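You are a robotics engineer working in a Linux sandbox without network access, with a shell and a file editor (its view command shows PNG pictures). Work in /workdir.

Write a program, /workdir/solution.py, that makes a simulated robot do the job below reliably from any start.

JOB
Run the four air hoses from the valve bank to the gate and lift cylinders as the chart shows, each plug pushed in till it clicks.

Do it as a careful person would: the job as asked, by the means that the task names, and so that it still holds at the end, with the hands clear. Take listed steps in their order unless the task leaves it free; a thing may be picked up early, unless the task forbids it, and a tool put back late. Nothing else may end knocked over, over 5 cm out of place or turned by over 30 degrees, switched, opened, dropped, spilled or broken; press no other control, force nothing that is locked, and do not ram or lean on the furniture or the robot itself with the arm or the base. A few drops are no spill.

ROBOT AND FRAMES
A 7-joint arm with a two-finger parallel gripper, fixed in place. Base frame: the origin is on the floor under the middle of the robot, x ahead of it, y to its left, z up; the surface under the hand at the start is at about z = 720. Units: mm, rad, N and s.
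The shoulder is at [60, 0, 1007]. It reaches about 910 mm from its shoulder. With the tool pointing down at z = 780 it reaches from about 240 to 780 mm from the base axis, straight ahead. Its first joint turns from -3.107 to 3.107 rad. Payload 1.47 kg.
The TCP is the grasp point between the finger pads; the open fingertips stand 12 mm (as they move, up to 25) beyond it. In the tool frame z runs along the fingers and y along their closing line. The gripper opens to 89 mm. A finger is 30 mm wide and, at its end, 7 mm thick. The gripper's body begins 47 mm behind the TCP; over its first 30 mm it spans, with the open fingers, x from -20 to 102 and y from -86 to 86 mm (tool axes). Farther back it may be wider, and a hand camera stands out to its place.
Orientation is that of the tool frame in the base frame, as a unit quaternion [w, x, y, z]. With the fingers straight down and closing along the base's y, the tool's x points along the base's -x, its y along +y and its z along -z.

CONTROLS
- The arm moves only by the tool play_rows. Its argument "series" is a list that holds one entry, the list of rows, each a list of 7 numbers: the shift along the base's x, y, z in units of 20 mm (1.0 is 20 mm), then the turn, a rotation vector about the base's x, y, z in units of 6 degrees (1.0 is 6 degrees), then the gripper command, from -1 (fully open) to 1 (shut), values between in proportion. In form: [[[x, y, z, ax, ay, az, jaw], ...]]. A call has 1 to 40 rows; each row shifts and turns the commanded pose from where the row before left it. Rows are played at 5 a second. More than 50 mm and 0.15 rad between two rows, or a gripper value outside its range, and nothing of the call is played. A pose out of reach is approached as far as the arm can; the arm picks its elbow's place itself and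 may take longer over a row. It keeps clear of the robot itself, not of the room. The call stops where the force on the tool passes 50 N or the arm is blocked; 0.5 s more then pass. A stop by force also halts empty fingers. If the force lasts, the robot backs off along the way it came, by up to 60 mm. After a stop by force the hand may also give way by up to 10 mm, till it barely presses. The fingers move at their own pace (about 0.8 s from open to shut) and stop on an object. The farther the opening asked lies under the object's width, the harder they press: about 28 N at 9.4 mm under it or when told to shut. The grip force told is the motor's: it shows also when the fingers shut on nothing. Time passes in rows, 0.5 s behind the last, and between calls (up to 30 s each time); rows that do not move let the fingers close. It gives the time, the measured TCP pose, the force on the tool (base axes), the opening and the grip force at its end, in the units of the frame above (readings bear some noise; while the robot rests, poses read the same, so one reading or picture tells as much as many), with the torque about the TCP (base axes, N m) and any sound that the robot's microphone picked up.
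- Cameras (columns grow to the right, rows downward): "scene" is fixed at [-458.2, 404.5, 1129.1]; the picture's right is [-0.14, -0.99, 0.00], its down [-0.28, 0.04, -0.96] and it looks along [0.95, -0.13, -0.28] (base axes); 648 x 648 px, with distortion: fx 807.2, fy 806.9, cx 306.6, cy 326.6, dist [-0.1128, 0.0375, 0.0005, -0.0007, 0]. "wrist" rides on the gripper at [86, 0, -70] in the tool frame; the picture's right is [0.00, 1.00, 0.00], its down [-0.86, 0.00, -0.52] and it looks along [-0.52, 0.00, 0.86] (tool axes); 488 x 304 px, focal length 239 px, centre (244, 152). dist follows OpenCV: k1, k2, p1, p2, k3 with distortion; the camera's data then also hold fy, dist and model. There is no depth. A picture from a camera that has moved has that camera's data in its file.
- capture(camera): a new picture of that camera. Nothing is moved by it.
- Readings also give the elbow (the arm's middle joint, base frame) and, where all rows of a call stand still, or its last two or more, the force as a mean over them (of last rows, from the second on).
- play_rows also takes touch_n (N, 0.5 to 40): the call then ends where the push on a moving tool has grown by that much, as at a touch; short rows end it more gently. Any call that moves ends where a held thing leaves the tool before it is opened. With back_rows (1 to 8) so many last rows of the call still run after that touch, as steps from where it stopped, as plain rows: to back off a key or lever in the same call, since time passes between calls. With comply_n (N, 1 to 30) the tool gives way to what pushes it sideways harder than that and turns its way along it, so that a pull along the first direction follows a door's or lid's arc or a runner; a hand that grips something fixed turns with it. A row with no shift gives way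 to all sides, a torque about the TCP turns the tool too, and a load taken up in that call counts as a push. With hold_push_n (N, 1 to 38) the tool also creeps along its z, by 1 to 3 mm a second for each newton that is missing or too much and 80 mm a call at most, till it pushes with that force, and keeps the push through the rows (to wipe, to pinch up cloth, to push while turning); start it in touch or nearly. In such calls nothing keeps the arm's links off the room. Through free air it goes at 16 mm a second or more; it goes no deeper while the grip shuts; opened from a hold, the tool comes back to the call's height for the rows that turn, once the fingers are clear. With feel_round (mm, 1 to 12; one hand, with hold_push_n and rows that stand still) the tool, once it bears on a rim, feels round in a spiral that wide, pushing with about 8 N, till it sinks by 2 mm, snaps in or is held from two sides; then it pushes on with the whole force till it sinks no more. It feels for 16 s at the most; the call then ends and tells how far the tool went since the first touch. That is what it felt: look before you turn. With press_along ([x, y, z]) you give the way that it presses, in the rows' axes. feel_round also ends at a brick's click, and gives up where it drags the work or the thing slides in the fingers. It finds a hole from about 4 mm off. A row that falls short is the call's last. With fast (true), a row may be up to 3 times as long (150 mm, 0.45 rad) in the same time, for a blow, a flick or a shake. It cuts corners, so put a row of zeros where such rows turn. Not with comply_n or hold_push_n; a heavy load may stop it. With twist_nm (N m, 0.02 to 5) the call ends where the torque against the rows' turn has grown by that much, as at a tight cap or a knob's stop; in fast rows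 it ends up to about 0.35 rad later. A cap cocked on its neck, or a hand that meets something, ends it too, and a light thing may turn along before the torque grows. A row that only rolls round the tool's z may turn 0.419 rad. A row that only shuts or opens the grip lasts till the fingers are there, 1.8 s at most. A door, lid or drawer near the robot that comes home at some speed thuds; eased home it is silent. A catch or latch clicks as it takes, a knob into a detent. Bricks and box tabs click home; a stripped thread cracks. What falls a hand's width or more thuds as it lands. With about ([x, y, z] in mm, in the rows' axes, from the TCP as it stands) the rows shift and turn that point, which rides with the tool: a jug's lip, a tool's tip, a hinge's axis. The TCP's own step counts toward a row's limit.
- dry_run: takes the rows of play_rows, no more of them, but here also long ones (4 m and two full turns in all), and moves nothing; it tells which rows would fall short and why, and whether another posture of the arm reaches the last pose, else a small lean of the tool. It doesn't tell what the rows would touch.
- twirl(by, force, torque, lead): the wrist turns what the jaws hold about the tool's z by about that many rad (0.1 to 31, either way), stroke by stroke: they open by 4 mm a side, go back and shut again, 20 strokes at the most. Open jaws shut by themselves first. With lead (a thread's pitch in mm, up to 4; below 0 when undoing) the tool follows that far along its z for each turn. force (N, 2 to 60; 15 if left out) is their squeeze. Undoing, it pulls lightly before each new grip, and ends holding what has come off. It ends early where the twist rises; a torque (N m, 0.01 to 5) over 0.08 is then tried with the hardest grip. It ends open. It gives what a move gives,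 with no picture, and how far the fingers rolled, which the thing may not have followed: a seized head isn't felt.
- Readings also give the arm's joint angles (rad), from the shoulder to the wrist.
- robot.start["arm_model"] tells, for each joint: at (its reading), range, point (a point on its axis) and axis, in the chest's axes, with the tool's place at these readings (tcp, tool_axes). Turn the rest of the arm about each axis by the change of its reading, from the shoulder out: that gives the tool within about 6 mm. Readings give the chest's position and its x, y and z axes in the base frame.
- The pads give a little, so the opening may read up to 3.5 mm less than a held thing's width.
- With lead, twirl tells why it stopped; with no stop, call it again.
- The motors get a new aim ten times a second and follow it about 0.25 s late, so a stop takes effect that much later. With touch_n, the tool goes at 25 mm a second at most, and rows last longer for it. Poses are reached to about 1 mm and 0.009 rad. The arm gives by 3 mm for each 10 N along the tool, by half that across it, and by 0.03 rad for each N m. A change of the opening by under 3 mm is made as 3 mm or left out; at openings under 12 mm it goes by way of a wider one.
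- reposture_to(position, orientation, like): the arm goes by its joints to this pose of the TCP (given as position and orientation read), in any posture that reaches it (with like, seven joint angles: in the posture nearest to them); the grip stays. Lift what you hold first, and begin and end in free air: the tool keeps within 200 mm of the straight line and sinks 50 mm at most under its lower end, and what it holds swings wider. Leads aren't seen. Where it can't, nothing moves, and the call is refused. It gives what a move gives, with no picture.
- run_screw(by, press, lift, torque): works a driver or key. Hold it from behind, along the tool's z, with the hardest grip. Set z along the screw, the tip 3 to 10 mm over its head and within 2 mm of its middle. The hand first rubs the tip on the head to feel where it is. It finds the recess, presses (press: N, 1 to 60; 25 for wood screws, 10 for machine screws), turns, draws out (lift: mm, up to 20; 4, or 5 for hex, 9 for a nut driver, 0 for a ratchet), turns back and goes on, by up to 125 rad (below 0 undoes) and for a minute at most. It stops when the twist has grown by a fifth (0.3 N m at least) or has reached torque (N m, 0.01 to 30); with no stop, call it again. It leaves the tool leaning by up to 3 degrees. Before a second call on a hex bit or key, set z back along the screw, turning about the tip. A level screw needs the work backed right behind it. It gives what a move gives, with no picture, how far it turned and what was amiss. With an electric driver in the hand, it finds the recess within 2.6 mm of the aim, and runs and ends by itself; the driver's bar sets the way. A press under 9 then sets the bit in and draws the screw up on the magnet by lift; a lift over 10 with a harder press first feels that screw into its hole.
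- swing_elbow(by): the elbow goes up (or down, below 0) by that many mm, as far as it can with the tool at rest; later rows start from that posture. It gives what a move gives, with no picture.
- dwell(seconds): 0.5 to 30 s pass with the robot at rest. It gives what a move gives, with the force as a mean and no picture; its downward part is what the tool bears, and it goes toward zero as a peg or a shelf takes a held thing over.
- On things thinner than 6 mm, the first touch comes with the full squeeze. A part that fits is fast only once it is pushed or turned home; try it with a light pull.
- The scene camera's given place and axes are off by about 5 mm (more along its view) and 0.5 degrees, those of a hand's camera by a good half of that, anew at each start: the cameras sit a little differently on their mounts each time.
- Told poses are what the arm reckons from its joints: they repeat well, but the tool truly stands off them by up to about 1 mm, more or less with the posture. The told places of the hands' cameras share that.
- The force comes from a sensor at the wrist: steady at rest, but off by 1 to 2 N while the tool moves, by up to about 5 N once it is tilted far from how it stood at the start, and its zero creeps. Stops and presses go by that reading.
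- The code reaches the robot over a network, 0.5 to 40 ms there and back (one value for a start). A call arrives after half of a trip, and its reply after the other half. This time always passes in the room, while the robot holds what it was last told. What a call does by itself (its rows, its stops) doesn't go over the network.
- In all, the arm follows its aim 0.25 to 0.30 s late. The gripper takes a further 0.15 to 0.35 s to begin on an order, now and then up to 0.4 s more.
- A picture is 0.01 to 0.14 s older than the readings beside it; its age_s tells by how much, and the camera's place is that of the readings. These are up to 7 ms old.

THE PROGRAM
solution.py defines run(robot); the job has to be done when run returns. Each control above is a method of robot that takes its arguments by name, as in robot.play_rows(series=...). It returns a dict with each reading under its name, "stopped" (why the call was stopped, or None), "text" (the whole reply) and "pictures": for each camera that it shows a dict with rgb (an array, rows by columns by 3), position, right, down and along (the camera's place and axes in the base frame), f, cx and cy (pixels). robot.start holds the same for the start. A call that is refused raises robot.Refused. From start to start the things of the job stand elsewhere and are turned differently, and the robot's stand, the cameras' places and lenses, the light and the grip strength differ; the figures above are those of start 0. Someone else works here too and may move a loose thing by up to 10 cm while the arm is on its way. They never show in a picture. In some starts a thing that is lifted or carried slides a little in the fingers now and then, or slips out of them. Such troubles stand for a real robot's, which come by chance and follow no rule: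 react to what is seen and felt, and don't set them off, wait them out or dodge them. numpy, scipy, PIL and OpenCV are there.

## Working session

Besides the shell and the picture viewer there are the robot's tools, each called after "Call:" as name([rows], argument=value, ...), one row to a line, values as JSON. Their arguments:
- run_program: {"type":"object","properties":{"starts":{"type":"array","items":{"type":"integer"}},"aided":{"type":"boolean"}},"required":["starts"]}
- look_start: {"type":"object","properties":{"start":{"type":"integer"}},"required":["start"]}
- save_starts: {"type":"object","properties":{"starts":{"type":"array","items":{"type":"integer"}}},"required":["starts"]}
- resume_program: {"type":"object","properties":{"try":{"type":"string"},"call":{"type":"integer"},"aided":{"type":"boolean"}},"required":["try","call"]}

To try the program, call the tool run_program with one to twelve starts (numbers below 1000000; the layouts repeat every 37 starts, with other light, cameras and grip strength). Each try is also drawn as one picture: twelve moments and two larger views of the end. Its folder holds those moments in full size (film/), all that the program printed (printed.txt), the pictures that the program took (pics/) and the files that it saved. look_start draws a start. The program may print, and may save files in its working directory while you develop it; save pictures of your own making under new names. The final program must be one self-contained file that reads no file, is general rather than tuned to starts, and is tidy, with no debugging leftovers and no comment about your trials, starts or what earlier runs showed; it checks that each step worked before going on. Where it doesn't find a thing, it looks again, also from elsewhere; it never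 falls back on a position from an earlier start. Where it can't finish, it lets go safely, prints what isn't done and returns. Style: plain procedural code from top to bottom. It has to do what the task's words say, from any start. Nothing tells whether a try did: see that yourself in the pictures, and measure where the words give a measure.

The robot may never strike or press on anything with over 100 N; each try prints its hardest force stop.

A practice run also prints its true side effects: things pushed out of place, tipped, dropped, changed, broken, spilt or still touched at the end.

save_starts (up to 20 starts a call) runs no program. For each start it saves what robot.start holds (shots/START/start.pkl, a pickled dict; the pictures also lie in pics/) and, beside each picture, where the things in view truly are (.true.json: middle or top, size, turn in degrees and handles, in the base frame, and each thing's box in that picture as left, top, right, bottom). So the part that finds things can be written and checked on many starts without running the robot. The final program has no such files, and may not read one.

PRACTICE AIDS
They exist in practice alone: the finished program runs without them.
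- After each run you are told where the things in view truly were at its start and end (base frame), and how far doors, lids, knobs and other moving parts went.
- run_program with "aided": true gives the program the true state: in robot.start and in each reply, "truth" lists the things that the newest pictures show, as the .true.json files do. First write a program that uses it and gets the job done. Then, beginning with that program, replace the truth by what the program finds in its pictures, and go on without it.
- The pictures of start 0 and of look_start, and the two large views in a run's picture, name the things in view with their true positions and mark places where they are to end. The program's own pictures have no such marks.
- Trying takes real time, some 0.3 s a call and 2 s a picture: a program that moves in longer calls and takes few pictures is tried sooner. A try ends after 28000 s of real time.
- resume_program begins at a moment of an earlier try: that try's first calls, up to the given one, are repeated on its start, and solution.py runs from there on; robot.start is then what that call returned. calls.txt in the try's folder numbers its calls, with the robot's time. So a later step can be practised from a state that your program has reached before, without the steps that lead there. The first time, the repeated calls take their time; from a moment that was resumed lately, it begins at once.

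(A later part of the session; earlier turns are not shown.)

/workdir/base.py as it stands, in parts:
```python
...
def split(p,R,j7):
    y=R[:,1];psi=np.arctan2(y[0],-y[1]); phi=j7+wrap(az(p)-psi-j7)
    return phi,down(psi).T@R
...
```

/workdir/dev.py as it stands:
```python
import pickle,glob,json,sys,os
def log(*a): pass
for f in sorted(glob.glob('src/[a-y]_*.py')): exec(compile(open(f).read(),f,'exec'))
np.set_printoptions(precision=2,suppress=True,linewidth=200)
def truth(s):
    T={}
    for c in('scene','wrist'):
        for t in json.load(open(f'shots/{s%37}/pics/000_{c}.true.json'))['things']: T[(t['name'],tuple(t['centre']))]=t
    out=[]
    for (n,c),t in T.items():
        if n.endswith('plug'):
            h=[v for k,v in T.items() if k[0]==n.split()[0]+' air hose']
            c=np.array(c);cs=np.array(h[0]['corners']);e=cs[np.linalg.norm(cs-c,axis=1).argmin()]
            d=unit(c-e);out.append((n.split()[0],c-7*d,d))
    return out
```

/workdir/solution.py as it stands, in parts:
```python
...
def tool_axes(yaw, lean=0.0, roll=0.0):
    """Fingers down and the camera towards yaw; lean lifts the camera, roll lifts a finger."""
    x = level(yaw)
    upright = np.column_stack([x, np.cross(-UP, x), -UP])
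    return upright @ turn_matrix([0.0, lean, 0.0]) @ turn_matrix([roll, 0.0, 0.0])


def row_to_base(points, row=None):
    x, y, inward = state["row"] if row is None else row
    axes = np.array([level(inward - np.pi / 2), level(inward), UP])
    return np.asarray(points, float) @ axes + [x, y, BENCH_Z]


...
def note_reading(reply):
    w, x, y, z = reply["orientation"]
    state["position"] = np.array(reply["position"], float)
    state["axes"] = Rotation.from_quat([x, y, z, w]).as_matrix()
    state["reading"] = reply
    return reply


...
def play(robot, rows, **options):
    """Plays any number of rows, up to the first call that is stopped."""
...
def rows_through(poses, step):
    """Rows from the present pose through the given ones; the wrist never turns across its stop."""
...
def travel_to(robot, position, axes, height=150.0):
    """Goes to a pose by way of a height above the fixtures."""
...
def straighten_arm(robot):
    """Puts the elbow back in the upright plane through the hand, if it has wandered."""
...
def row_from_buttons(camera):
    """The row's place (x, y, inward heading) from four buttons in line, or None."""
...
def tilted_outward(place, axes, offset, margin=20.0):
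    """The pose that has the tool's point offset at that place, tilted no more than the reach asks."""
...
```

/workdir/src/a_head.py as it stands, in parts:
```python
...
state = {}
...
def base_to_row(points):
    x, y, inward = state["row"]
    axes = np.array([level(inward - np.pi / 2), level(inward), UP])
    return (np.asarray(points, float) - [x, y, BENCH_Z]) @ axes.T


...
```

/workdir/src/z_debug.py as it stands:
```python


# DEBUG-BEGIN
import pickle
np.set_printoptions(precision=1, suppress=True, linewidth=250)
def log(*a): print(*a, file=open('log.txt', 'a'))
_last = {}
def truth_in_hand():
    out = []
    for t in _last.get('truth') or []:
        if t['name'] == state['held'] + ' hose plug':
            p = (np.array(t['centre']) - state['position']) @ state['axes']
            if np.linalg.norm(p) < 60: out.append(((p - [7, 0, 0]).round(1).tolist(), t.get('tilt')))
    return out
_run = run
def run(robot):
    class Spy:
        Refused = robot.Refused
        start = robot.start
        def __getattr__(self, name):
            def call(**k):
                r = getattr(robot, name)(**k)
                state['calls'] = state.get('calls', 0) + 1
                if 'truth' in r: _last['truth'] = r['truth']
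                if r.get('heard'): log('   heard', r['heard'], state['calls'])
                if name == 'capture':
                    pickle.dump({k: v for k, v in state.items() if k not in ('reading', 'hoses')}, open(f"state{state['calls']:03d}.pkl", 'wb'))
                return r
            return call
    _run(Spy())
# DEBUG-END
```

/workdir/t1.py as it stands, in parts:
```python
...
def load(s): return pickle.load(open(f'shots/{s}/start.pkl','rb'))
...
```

```bash
cd /workdir && cat runs/017_start19/log.txt | cut -c1-900
```

```text
shoulder [ -72.1 -454.8  287. ]
{'stopped': None, 'text': "would fall short: row 36 (row 36: the arm would meet the robot's body; short by 7.0 mm and 0.0 rad; another posture of the arm reaches the last pose)", 'would fall short': "row 36 (row 36: the arm would meet the robot's body; short by 7.0 mm and 0.0 rad; another posture of the arm reaches the last pose)", 'pictures': {}}
-45 30 0 36 would fall short: row 36 (row 36: the arm would meet the robot's body; short by 7.0 mm and 0.0 rad; another posture of the arm reaches the last pose)
-45 30 1.6 36 would fall short: row 36 (row 36: the arm would meet the robot's body; short by 12.0 mm and 0.0 rad; another posture of the arm reaches the last pose)
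-45 30 3.1 36 would fall short: row 36 (row 36: the arm would meet the robot's body; short by 5.0 mm and 0.0 rad; another posture of the arm reaches the last pose)
-45 150 0 36 would fall short: row 34 (row 34: the arm would meet the robot's body; short by 7.0 mm and 0.0 rad; another posture of the arm reaches the last pose)
-45 150 1.6 36 would fall short: row 33 (row 33: the arm would meet the robot's body; short by 7.0 mm and 0.0 rad; another posture of the arm reaches the last pose)
-45 150 3.1 36 would fall short: row 34 (row 34: the arm would meet the robot's body; short by 7.0 mm and 0.0 rad; another posture of the arm reaches the last pose)
-45 300 0 36 would fall short: row 15, 16, 17, 18, 19, 20, 21, 22, 23, 24, 25, 26, 27, 28, 29, 30, 31, 32, 33, 34, 36 (row 15: the arm would meet the robot's body; short by 7.0 mm and 0.0 rad; another posture of the arm reaches the last pose)
-45 300 1.6 36 would fall short: row 15, 16, 17, 18, 19, 20, 21, 22, 23, 24, 25, 26, 27, 28, 29, 30, 31, 32, 33, 34, 36 (row 15: the arm would meet the robot's body; short by 7.0 mm and 0.0 rad; another posture of the arm reaches the last pose)
-45 300 3.1 36 would fall short: row 15, 16, 17, 18, 19, 20, 21, 22, 23, 24, 25, 26, 27, 28, 29, 30, 31, 32, 33, 34, 36 (row 15: the arm would meet the robot's body; short by 7.0 mm and 0.0 rad; another posture of the arm reaches the last pose)
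-45 450 0 36 would fall short: row 36 (row 36: the arm would meet the robot's body; short by 5.0 mm and 0.0 rad; another posture of the arm reaches the last pose)
-45 450 1.6 36 would fall short: row 14, 15, 16, 17, 18, 19, 20, 21, 22, 23, 24, 25, 26, 27, 28, 29, 30, 31, 32, 33, 34, 35, 36 (row 14: the arm would meet the robot's body; short by 14.0 mm and 0.0 rad; another posture of the arm reaches the la
-45 450 3.1 36 every row is in reach
-45 600 0 36 would fall short: row 6, 8, 9, 11, 12, 13, 14, 15, 16, 17, 18, 19, 20, 21, 22, 23, 24, 25, 26, 27, 28, 29, 30, 31, 32, 33, 34, 35, 36 (row 6: the arm would meet the robot's body; short by 7.0 mm and 0.0 rad; another posture of the
-45 600 1.6 36 would fall short: row 7, 9, 10, 11, 12, 13, 14, 15, 16, 17, 18, 19, 20, 21, 22, 23, 24, 25, 26, 27, 28, 29, 30, 31, 32, 33, 34, 35, 36 (row 7: the arm would meet the robot's body; short by 6.0 mm and 0.0 rad; another posture of th
-45 600 3.1 36 would fall short: row 6, 7, 9, 11, 12, 13, 14, 15, 16, 17, 18, 19, 20, 21, 22, 23, 24, 25, 26, 27, 28, 29, 30, 31, 32, 33, 34, 35, 36 (row 6: the arm would meet the robot's body; short by 7.0 mm and 0.0 rad; another posture of the
-150 30 0 36 would fall short: row 9, 10, 11, 12, 13, 14, 15, 16, 17, 18, 19, 20, 21, 22, 23, 24, 25, 26, 27, 28, 29, 30, 31, 32, 33, 34, 35, 36 (row 9: the arm would meet the robot's body; short by 12.0 mm and 0.0 rad; another posture of the 
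-150 30 1.6 36 would fall short: row 9, 10, 11, 12, 13, 14, 15, 16, 17, 18, 19, 20, 21, 22, 23, 24, 25, 26, 27, 28, 29, 30, 31, 32, 33, 34, 35, 36 (row 9: the arm would meet the robot's body; short by 10.0 mm and 0.0 rad; another posture of the 
-150 30 3.1 36 would fall short: row 9, 10, 11, 12, 13, 14, 15, 16, 17, 18, 19, 20, 21, 22, 23, 24, 25, 26, 27, 28, 29, 30, 31, 32, 33, 34, 35, 36 (row 9: the arm would meet the robot's body; short by 8.0 mm and 0.0 rad; another posture of the a
-150 150 0 36 would fall short: row 14, 15, 16, 17, 18, 19, 20, 21, 22, 23, 24, 25, 26, 27, 28, 29, 30, 31, 32, 33, 34, 35, 36 (row 14: the arm would meet the robot's body; short by 13.0 mm and 0.0 rad; another posture of the arm reaches the la
-150 150 1.6 36 would fall short: row 14, 15, 16, 17, 18, 19, 20, 21, 22, 23, 24, 25, 26, 27, 28, 29, 30, 31, 32, 33, 34, 35, 36 (row 14: the arm would meet the robot's body; short by 14.0 mm and 0.0 rad; another posture of the arm reaches the la
-150 150 3.1 36 would fall short: row 14, 15, 16, 17, 18, 19, 20, 21, 22, 23, 24, 25, 26, 27, 28, 29, 30, 31, 32, 33, 34, 35, 36 (row 14: the arm would meet the robot's body; short by 11.0 mm and 0.0 rad; another posture of the arm reaches the la
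-150 300 0 36 would fall short: row 14, 15, 16, 17, 18, 19, 20, 21, 22, 23, 24, 25, 26, 27, 28, 29, 30, 31, 32, 33, 34, 35, 36 (row 14: the arm would meet the robot's body; short by 6.0 mm and 0.0 rad; another posture of the arm reaches the las
-150 300 1.6 36 would fall short: row 14, 15, 16, 17, 18, 19, 20, 21, 22, 23, 24, 25, 26, 27, 28, 29, 30, 31, 32, 33, 34, 35, 36 (row 14: the arm would meet the robot's body; short by 4.0 mm and 0.0 rad; another posture of the arm reaches the las
-150 300 3.1 36 would fall short: row 14, 15, 16, 17, 18, 19, 20, 21, 22, 23, 24, 25, 26, 27, 28, 29, 30, 31, 32, 33, 34, 35, 36 (row 14: the arm would meet the robot's body; short by 4.0 mm and 0.0 rad; another posture of the arm reaches the las
-150 450 0 36 would fall short: row 13, 14, 15, 16, 17, 18, 19, 20, 21, 22, 23, 24, 25, 26, 27, 28, 29, 30, 31, 32, 33, 34, 35, 36 (row 13: the arm would meet the robot's body; short by 5.0 mm and 0.0 rad; another posture of the arm reaches the
-150 450 1.6 36 would fall short: row 13, 14, 15, 16, 17, 18, 19, 20, 21, 22, 23, 24, 25, 26, 27, 28, 29, 30, 31, 32, 33, 34, 35, 36 (row 13: the arm would meet the robot's body; short by 6.0 mm and 0.0 rad; another posture of the arm reaches the
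-150 450 3.1 36 would fall short: row 14, 15, 16, 17, 18, 19, 20, 21, 22, 23, 24, 25, 26, 27, 28, 29, 30, 31, 32, 33, 34, 35, 36 (row 14: the arm would meet the robot's body; short by 14.0 mm and 0.0 rad; another posture of the arm reaches the la
-150 600 0 36 would fall short: row 6, 7, 8, 9, 10, 11, 12, 13, 14, 15, 16, 17, 18, 19, 20, 21, 22, 23, 24, 25, 26, 27, 28, 29, 30, 31, 32, 33, 34, 35, 36 (row 6: the arm would meet the robot's body; short by 14.0 mm and 0.0 rad; another postur
-150 600 1.6 36 would fall short: row 6, 7, 8, 9, 10, 11, 12, 13, 14, 15, 16, 17, 18, 19, 20, 21, 22, 23, 24, 25, 26, 27, 28, 29, 30, 31, 32, 33, 34, 35, 36 (row 6: the arm would meet the robot's body; short by 14.0 mm and 0.017 rad; another post
-150 600 3.1 36 would fall short: row 5, 6, 7, 8, 9, 10, 11, 12, 13, 14, 15, 16, 17, 18, 19, 20, 21, 22, 23, 24, 25, 26, 27, 28, 29, 30, 31, 32, 33, 34, 35, 36 (row 5: the arm would meet the robot's body; short by 7.0 mm and 0.017 rad; another po
```

```bash
cd /workdir && python3 pan.py v/a.png 3 runs/014_start2:1:8 runs/014_start5:1:6 2>&1 | tail -3; grep -h "=== task\|TROUBLE" runs/014_start2/log.txt runs/014_start5/log.txt | cut -c1-100
```

```text
=== task blue lift B False 38.8 20
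=== task green lift A False 82.8 51
=== task green valve 4 False 132.6 86
=== task blue valve 2 False 177.1 117
=== task red valve 1 True 229.6 156
TROUBLE the red plug did not click into valve 1 305.6 193 None [-67.9 -42.9  61.4] [ 0.6  0.2 -0.1  
=== task yellow valve 3 True 336.3 216
=== task yellow valve 3 True 378.7 246
=== task yellow gate A False 437.2 279
TROUBLE no loose plug was found 488.1 316 None [-300.1   83.   299.1] [ 0.8 -0.1  0.1  2.1 -0.1  0.7
TROUBLE no loose plug was found 505.4 330 None [-299.7   83.   298.8] [ 0.9 -0.1  0.1  2.1 -0.1  0.6
TROUBLE no loose plug was found 524.3 344 None [-300.2   82.7  299.6] [ 0.9 -0.1  0.1  2.1 -0.1  0.7
TROUBLE no loose plug was found 541.6 358 None [-300.1   82.5  299.9] [ 0.8 -0.1  0.1  2.1 -0.1  0.7
TROUBLE no loose plug was found 558.0 372 None [-300.    84.2  298.2] [ 0.9 -0.   0.1  2.1 -0.1  0.6
=== task blue lift B False 51.2 26
=== task green lift A False 98.2 61
=== task green valve 4 False 148.6 95
=== task red valve 1 True 205.4 134
=== task yellow valve 3 True 275.6 175
TROUBLE no loose plug was found 345.8 214 None [299.6  83.2 299.3] [ 0.2  0.6 -0.4  1.2  0.6  1.1 -1
TROUBLE no loose plug was found 365.8 229 None [298.6  83.7 299.1] [ 0.2  0.6 -0.4  1.2  0.6  1.1 -1
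TROUBLE no loose plug was found 386.3 244 None [299.4  82.7 301. ] [ 0.2  0.6 -0.3  1.2  0.6  1.1 -1
TROUBLE no loose plug was found 404.0 258 None [299.9  82.9 300.8] [ 0.3  0.6 -0.4  1.2  0.6  1.1 -1
TROUBLE no loose plug was found 423.9 273 None [300.6  82.3 299.3] [ 0.2  0.6 -0.4  1.2  0.6  1.1 -1
TROUBLE no loose plug was found 444.4 288 None [299.9  83.  300.7] [ 0.2  0.6 -0.4  1.2  0.6  1.1 -1
TROUBLE no loose plug was found 464.1 303 None [300.6  82.9 299.2] [ 0.2  0.6 -0.4  1.2  0.6  1.1 -1
TROUBLE no loose plug was found 480.9 317 None [299.4  83.7 300.1] [ 0.3  0.6 -0.4  1.2  0.6  1.1 -1
```

View /workdir/v/a.png

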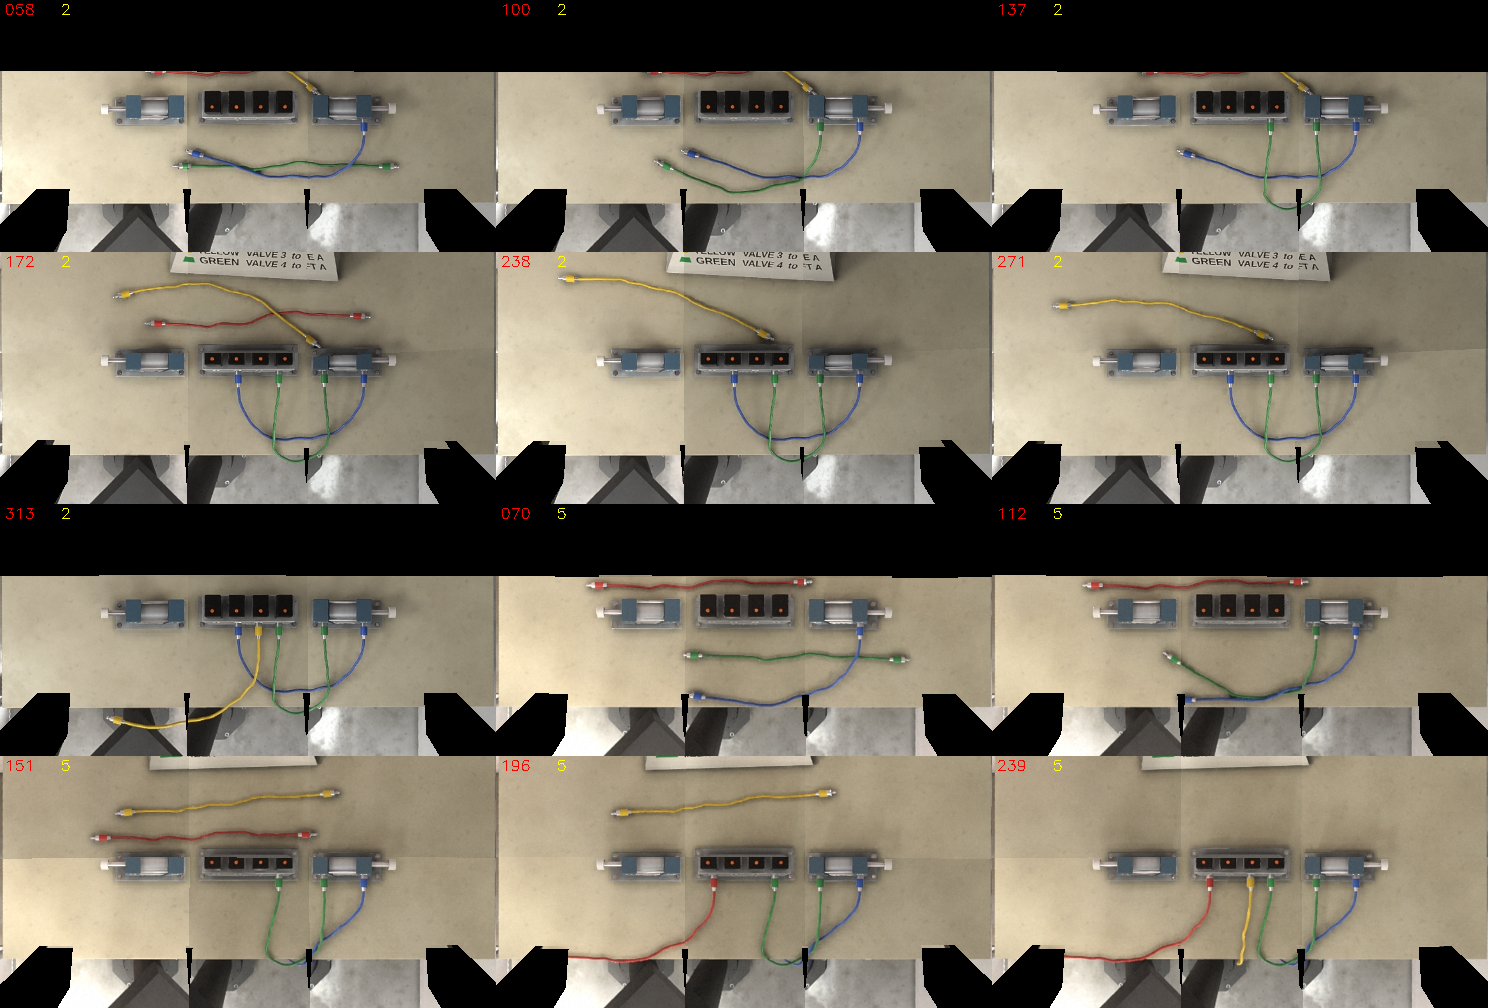

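```bash
cd /workdir && cat > t12.py <<'E'
exec(open('dev.py').read())
R=pickle.load(open('rows.pkl','rb'))
for s in range(37):
    state['row']=np.array(R[s]);T=truth(s);o=f'{s:2d} h{np.degrees(R[s][2]):3.0f} '
    for c in('blue','green','red','yellow'):
        P=sorted([base_to_row(p) for n,p,d in T if n==c],key=lambda p:p[0])
        o+=' | '+c[0]+' '+' '.join(f'{p[0]:4.0f},{p[1]:4.0f}' for p in P).ljust(19)
    print(o)
E
python3 t12.py
```

```text
 0 h 45  | b -350, -35  145, -92 | g -287, -73  213, -55 | r -176, 118  323, 176 | y -235, 197  266, 230
 1 h 45  | b -375,-124  126,-149 | g -267, -44  228,-130 | r -157, 148  343, 127 | y -190,  83  297, 192
 2 h 45  | b -344,-101  157, -77 | g -150,-112  351,-114 | r -218, 123  281, 139 | y -298, 197  162,  82
 3 h 45  | b -367, -40  108,-171 | g -239,-139  259,-111 | r -153,  96  348, 106 | y -176, 169  205, -97
 4 h 45  | b -318, -72  180,-141 | g -334,-161  155, -72 | r -138,  96  364,  92 | y -190, 185  312, 189
 5 h 45  | b -378,-154  124,-154 | g -122, -76  380, -86 | r -362,  97  139, 106 | y -302, 159  198, 207
 6 h  0  | b -272,-159  208, -29 | g -182, -51           | r -346, 129  155, 111 | y -306, 170  196, 195
 7 h 45  | b -263, -63  239, -75 | g -312,-148  189,-113 | r -305, 117  196,  96 | y -182, 142  317, 197
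 8 h 45  | b -190, -39  305,-128 | g -278,-132  147,  54 | r -171, 108  324, 147 | y -131, 171  365, 108
 9 h 45  | b -346, -40  142,-160 | g -180, -76  318,-139 | r -189,  87  313, 105 | y -277, 139  206, 274
10 h 90  | b -344, -44  146,-149 | g -259,-177  222, -41 | r -336,  93  166, 104 | y  161, 171          
11 h  0  | b -323,-103  176,-163 | g -229, -92  271, -46 | r -221, 136  281, 128 | y -297, 113  205,  89
12 h 45  | b -129,-153  372,-170 | g -138,-100  364,-121 | r -247, 119  255, 111 | y -266, 230  235, 198
13 h 90  | b -236,-171  266,-179 | g -319, -88  182, -72 | r -217, 101  285, 100 | y -174, 156  328, 168
14 h 45  | b -234, -62  268, -47 | g -201,-101  301, -91 | r -159, 134           | y -260, 104  236, 173
15 h 45  | b -225, -61  277, -49 | g -175,-132  325, -87 | r -330, 147  172, 121 | y -295, 219  203, 162
16 h 45  | b -348,-107  150,-172 | g -254, -98  246, -49 | r -275, 206  218, 113 | y -167, 202  333, 154
17 h  0  | b -367, -64  134, -79 | g -183, -45           | r -200,  73           | y -307,  90  189, 177
18 h  0  | b -335,-170  166,-140 | g -199, -60  303, -82 | r -199, 104  303,  85 | y -170, 161  328, 226
19 h 90  | b -321, -94  180, -68 | g -164, -75  334,-134 | r -174, 110  325, 162 | y -100, 199  370,  84
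20 h 45  | b -376, -91  121,-168 | g -294,-122  203, -45 | r -144,   9  291, 151 | y -277, 165  221, 100
21 h 45  | b -156,-138  346,-146 | g -318,-124  182, -87 | r -352, 131  149, 138 | y -230, 221  268, 155
22 h 45  | b -162, -72  338,-114 | g -192,-140  311,-152 | r -258, 127  229, 194 | y -157, 165  340,  95
23 h 90  | b -173,-164  329,-186 | g -358,-108  144,-128 | r -258, 231  233, 125 | y -370, 167  127, 163
24 h 45  | b -340,-113  161,-134 | g -245,-129  256,-164 | r -316,  88  186, 109 | y -227, 114  270, 186
25 h  0  | b -156,-177  338,-177 | g -254, -70  248, -91 | r -188,  96  311, 157 | y -270, 138  229,  88
26 h 45  | b -357, -38  127,-166 | g  180, -88           | r -182, 108  320,  87 | y -295, 124  207, 162
27 h 45  | b -305,-108  195, -60 | g -148,-118  354,-140 | r -308, 212  168, 106 | y -343, 133  156, 165
28 h 90  | b -202,-160  285, -50 | g -257, -81  244,-102 | r -174,  83  328,  92 | y -267, 101  231, 162
29 h 90  | b -162, -89  339,-106 | g -318,-177  178,-176 | r -179,  93  319, 163 | y -314, 205  187, 172
30 h 45  | b -308,-137  193,-159 | g -315, -52  183,-112 | r -238,  93  263, 115 | y -227, 217  276, 207
31 h 45  | b -210, -47  291, -72 | g -322,-139  179,-129 | r -251, 127  250, 128 | y -207,  95  295,  96
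32 h  0  | b -317,-155  185,-154 | g -160, -67  342, -80 | r -119, 104           | y -297, 119  200, 186
33 h 45  | b -159,-141  341, -93 | g -346,-116  151, -47 | r -196, 105  305,  86 | y -282, 188  220, 200
34 h  0  | b -313,-167  172, -43 | g -179, -61  311, -84 | r -154, 139  347,  99 | y -321, 214  179, 168
35 h 90  | b -318, -57  173,-164 | g -173,-157  328,-123 | r -227,  87  274, 128 | y -331, 125  167, 184
36 h  0  | b -171, -58  331, -69 | g -343, -67  159, -92 | r -303, 117  198,  99 | y -302, 210  196, 145
```

```bash
cd /workdir && cat > b3.txt <<'E'

def run(robot):
    state.clear();state.update(jaw=-1.0,mount=np.zeros(6),grip=np.array([2,0,17.5]),held='x');note_reading(robot.start)
    c=[row_from_buttons(c) for c in robot.start['pictures'].values()];c=[r for r in c if r is not None]
    state['row']=c[0]
    for z,ang in ((30,np.pi),(150,np.pi),(150,0),(230,np.pi)):
      for n in (150,60,0,-45,-70,-95,-120):
            ax=tool_axes(state['row'][2]-np.pi/2+ang)
            try:
                travel_to(robot,*tilted_outward(row_to_base([-100,n,max(z,170)]),ax,state['grip']));straighten_arm(robot)
            except Trouble as e:
                log('T',n,z,ang,e);continue
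            us=np.arange(-100,-600,-20)
            rows=rows_through([tilted_outward(row_to_base([u,n,z]),ax,state['grip']) for u in us],400)
            r=robot.dry_run(series=[rows[:40]])
            t=r.get('would fall short')
            out=''
            if z==150:
                play(robot,rows[:21]);out=f"{base_to_row(state['position']).round()} {np.round(state['reading']['joint angles'],1)}"
            log(z,round(ang,1),n,t and us[int(t.split()[1].strip(','))-1],t and t.split(':')[1][:30],out)
E
cat src/[a-y]_*.py b3.txt src/z_debug.py > solution.py
```

```text
(no output)
```

Call:
run_program(starts=[19])

```text
start 19: the program ran to its end; ended at 145 s after 81 calls; force stops 0; side effects: none; picture: runs/018_start19/film.png
truly, at the start (base frame, mm): red air hose middle [206.0, 590.0, 724.0]; red hose plug middle [-50.0, 562.0, 728.0], turned 151.0 degrees; red hose plug middle [463.0, 616.0, 728.0], turned -149.0 degrees; blue air hose middle [60.0, 372.0, 724.0]; blue hose plug middle [-197.0, 358.0, 728.0], turned 106.0 degrees; blue hose plug middle [318.0, 385.0, 728.0], turned -95.0 degrees; yellow air hose middle [257.0, 555.0, 725.0]; yellow hose plug middle [25.0, 655.0, 728.0], turned -120.0 degrees; yellow hose plug middle [508.0, 539.0, 728.0], turned 102.0 degrees; green air hose middle [216.0, 347.0, 725.0]; green hose plug middle [-40.0, 379.0, 729.0], turned 4.0 degrees; green hose plug middle [472.0, 318.0, 728.0], turned -101.0 degrees
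truly, at the end (base frame, mm): red air hose middle [206.0, 590.0, 724.0]; red hose plug middle [-50.0, 562.0, 728.0], turned 151.0 degrees; red hose plug middle [463.0, 616.0, 728.0], turned -149.0 degrees; blue air hose middle [60.0, 372.0, 724.0]; blue hose plug middle [-197.0, 358.0, 728.0], turned 106.0 degrees; blue hose plug middle [318.0, 385.0, 728.0], turned -95.0 degrees; yellow air hose middle [257.0, 555.0, 725.0]; yellow hose plug middle [25.0, 655.0, 728.0], turned -120.0 degrees; yellow hose plug middle [508.0, 539.0, 728.0], turned 102.0 degrees; green air hose middle [216.0, 347.0, 725.0]; green hose plug middle [-40.0, 379.0, 729.0], turned 4.0 degrees; green hose plug middle [472.0, 318.0, 728.0], turned -101.0 degrees
```

```bash
cd /workdir && cat runs/018_start19/log.txt | cut -c1-200
```

```text
30 3.1 150 None None 
30 3.1 60 None None 
30 3.1 0 None None 
30 3.1 -45 -580  the arm would meet the robot' 
30 3.1 -70 None None 
30 3.1 -95 None None 
30 3.1 -120 None None 
150 3.1 150 None None [-496.  146.  166.] [ 1.9  1.   0.6  1.  -0.5  1.1 -0.7]
150 3.1 60 None None [-498.   59.  168.] [ 1.8  0.9  0.8  1.1 -0.6  1.3 -0.6]
150 3.1 0 -580  the arm would meet the robot' [-497.   -0.  167.] [ 1.8  0.7  0.8  1.4 -0.5  1.2 -0.5]
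150 3.1 -45 -560  the arm would meet the robot' [-498.  -46.  167.] [ 1.8  0.6  0.8  1.6 -0.5  1.1 -0.5]
150 3.1 -70 -280  the arm would meet the robot' [-259.  -70.  168.] [ 2.6 -0.  -0.6  2.3 -0.   0.9 -1.1]
150 3.1 -95 -300  the arm would meet the robot' [-279.  -96.  168.] [ 3.  -0.1 -0.9  2.4 -0.1  0.9 -1. ]
150 3.1 -120 -300  the arm would meet the robot' [-290. -120.  168.] [ 3.  -0.2 -0.9  2.4 -0.2  0.9 -0.8]
T 150 150 0 the hand fell 83 mm short (out of reach)
150 0 60 None None [-501.   59.  166.] [ 1.8  0.9  0.8  1.1 -0.6  1.3  2.5]
150 0 0 None None [-503.   -1.  168.] [ 1.8  0.8  0.8  1.4 -0.6  1.2  2.6]
150 0 -45 -560  the arm would meet the robot' [-502.  -46.  167.] [ 1.8  0.6  0.8  1.6 -0.5  1.1  2.7]
150 0 -70 -280  the arm would meet the robot' [-262.  -70.  168.] [ 2.9 -0.  -0.9  2.3 -0.   0.9  2. ]
150 0 -95 -280  the arm would meet the robot' [-272.  -95.  167.] [ 2.8 -0.1 -0.7  2.4 -0.1  0.9  2.1]
150 0 -120 -300  the arm would meet the robot' [-291. -121.  168.] [ 3.  -0.2 -0.9  2.4 -0.2  0.9  2.3]
230 3.1 150 None None 
230 3.1 60 None None 
230 3.1 0 -520  the arm would meet the robot' 
230 3.1 -45 -300  the arm would meet the robot' 
230 3.1 -70 -300  the arm would meet the robot' 
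230 3.1 -95 -320  the arm would meet the robot' 
230 3.1 -120 -340  the arm would meet the robot' 
```

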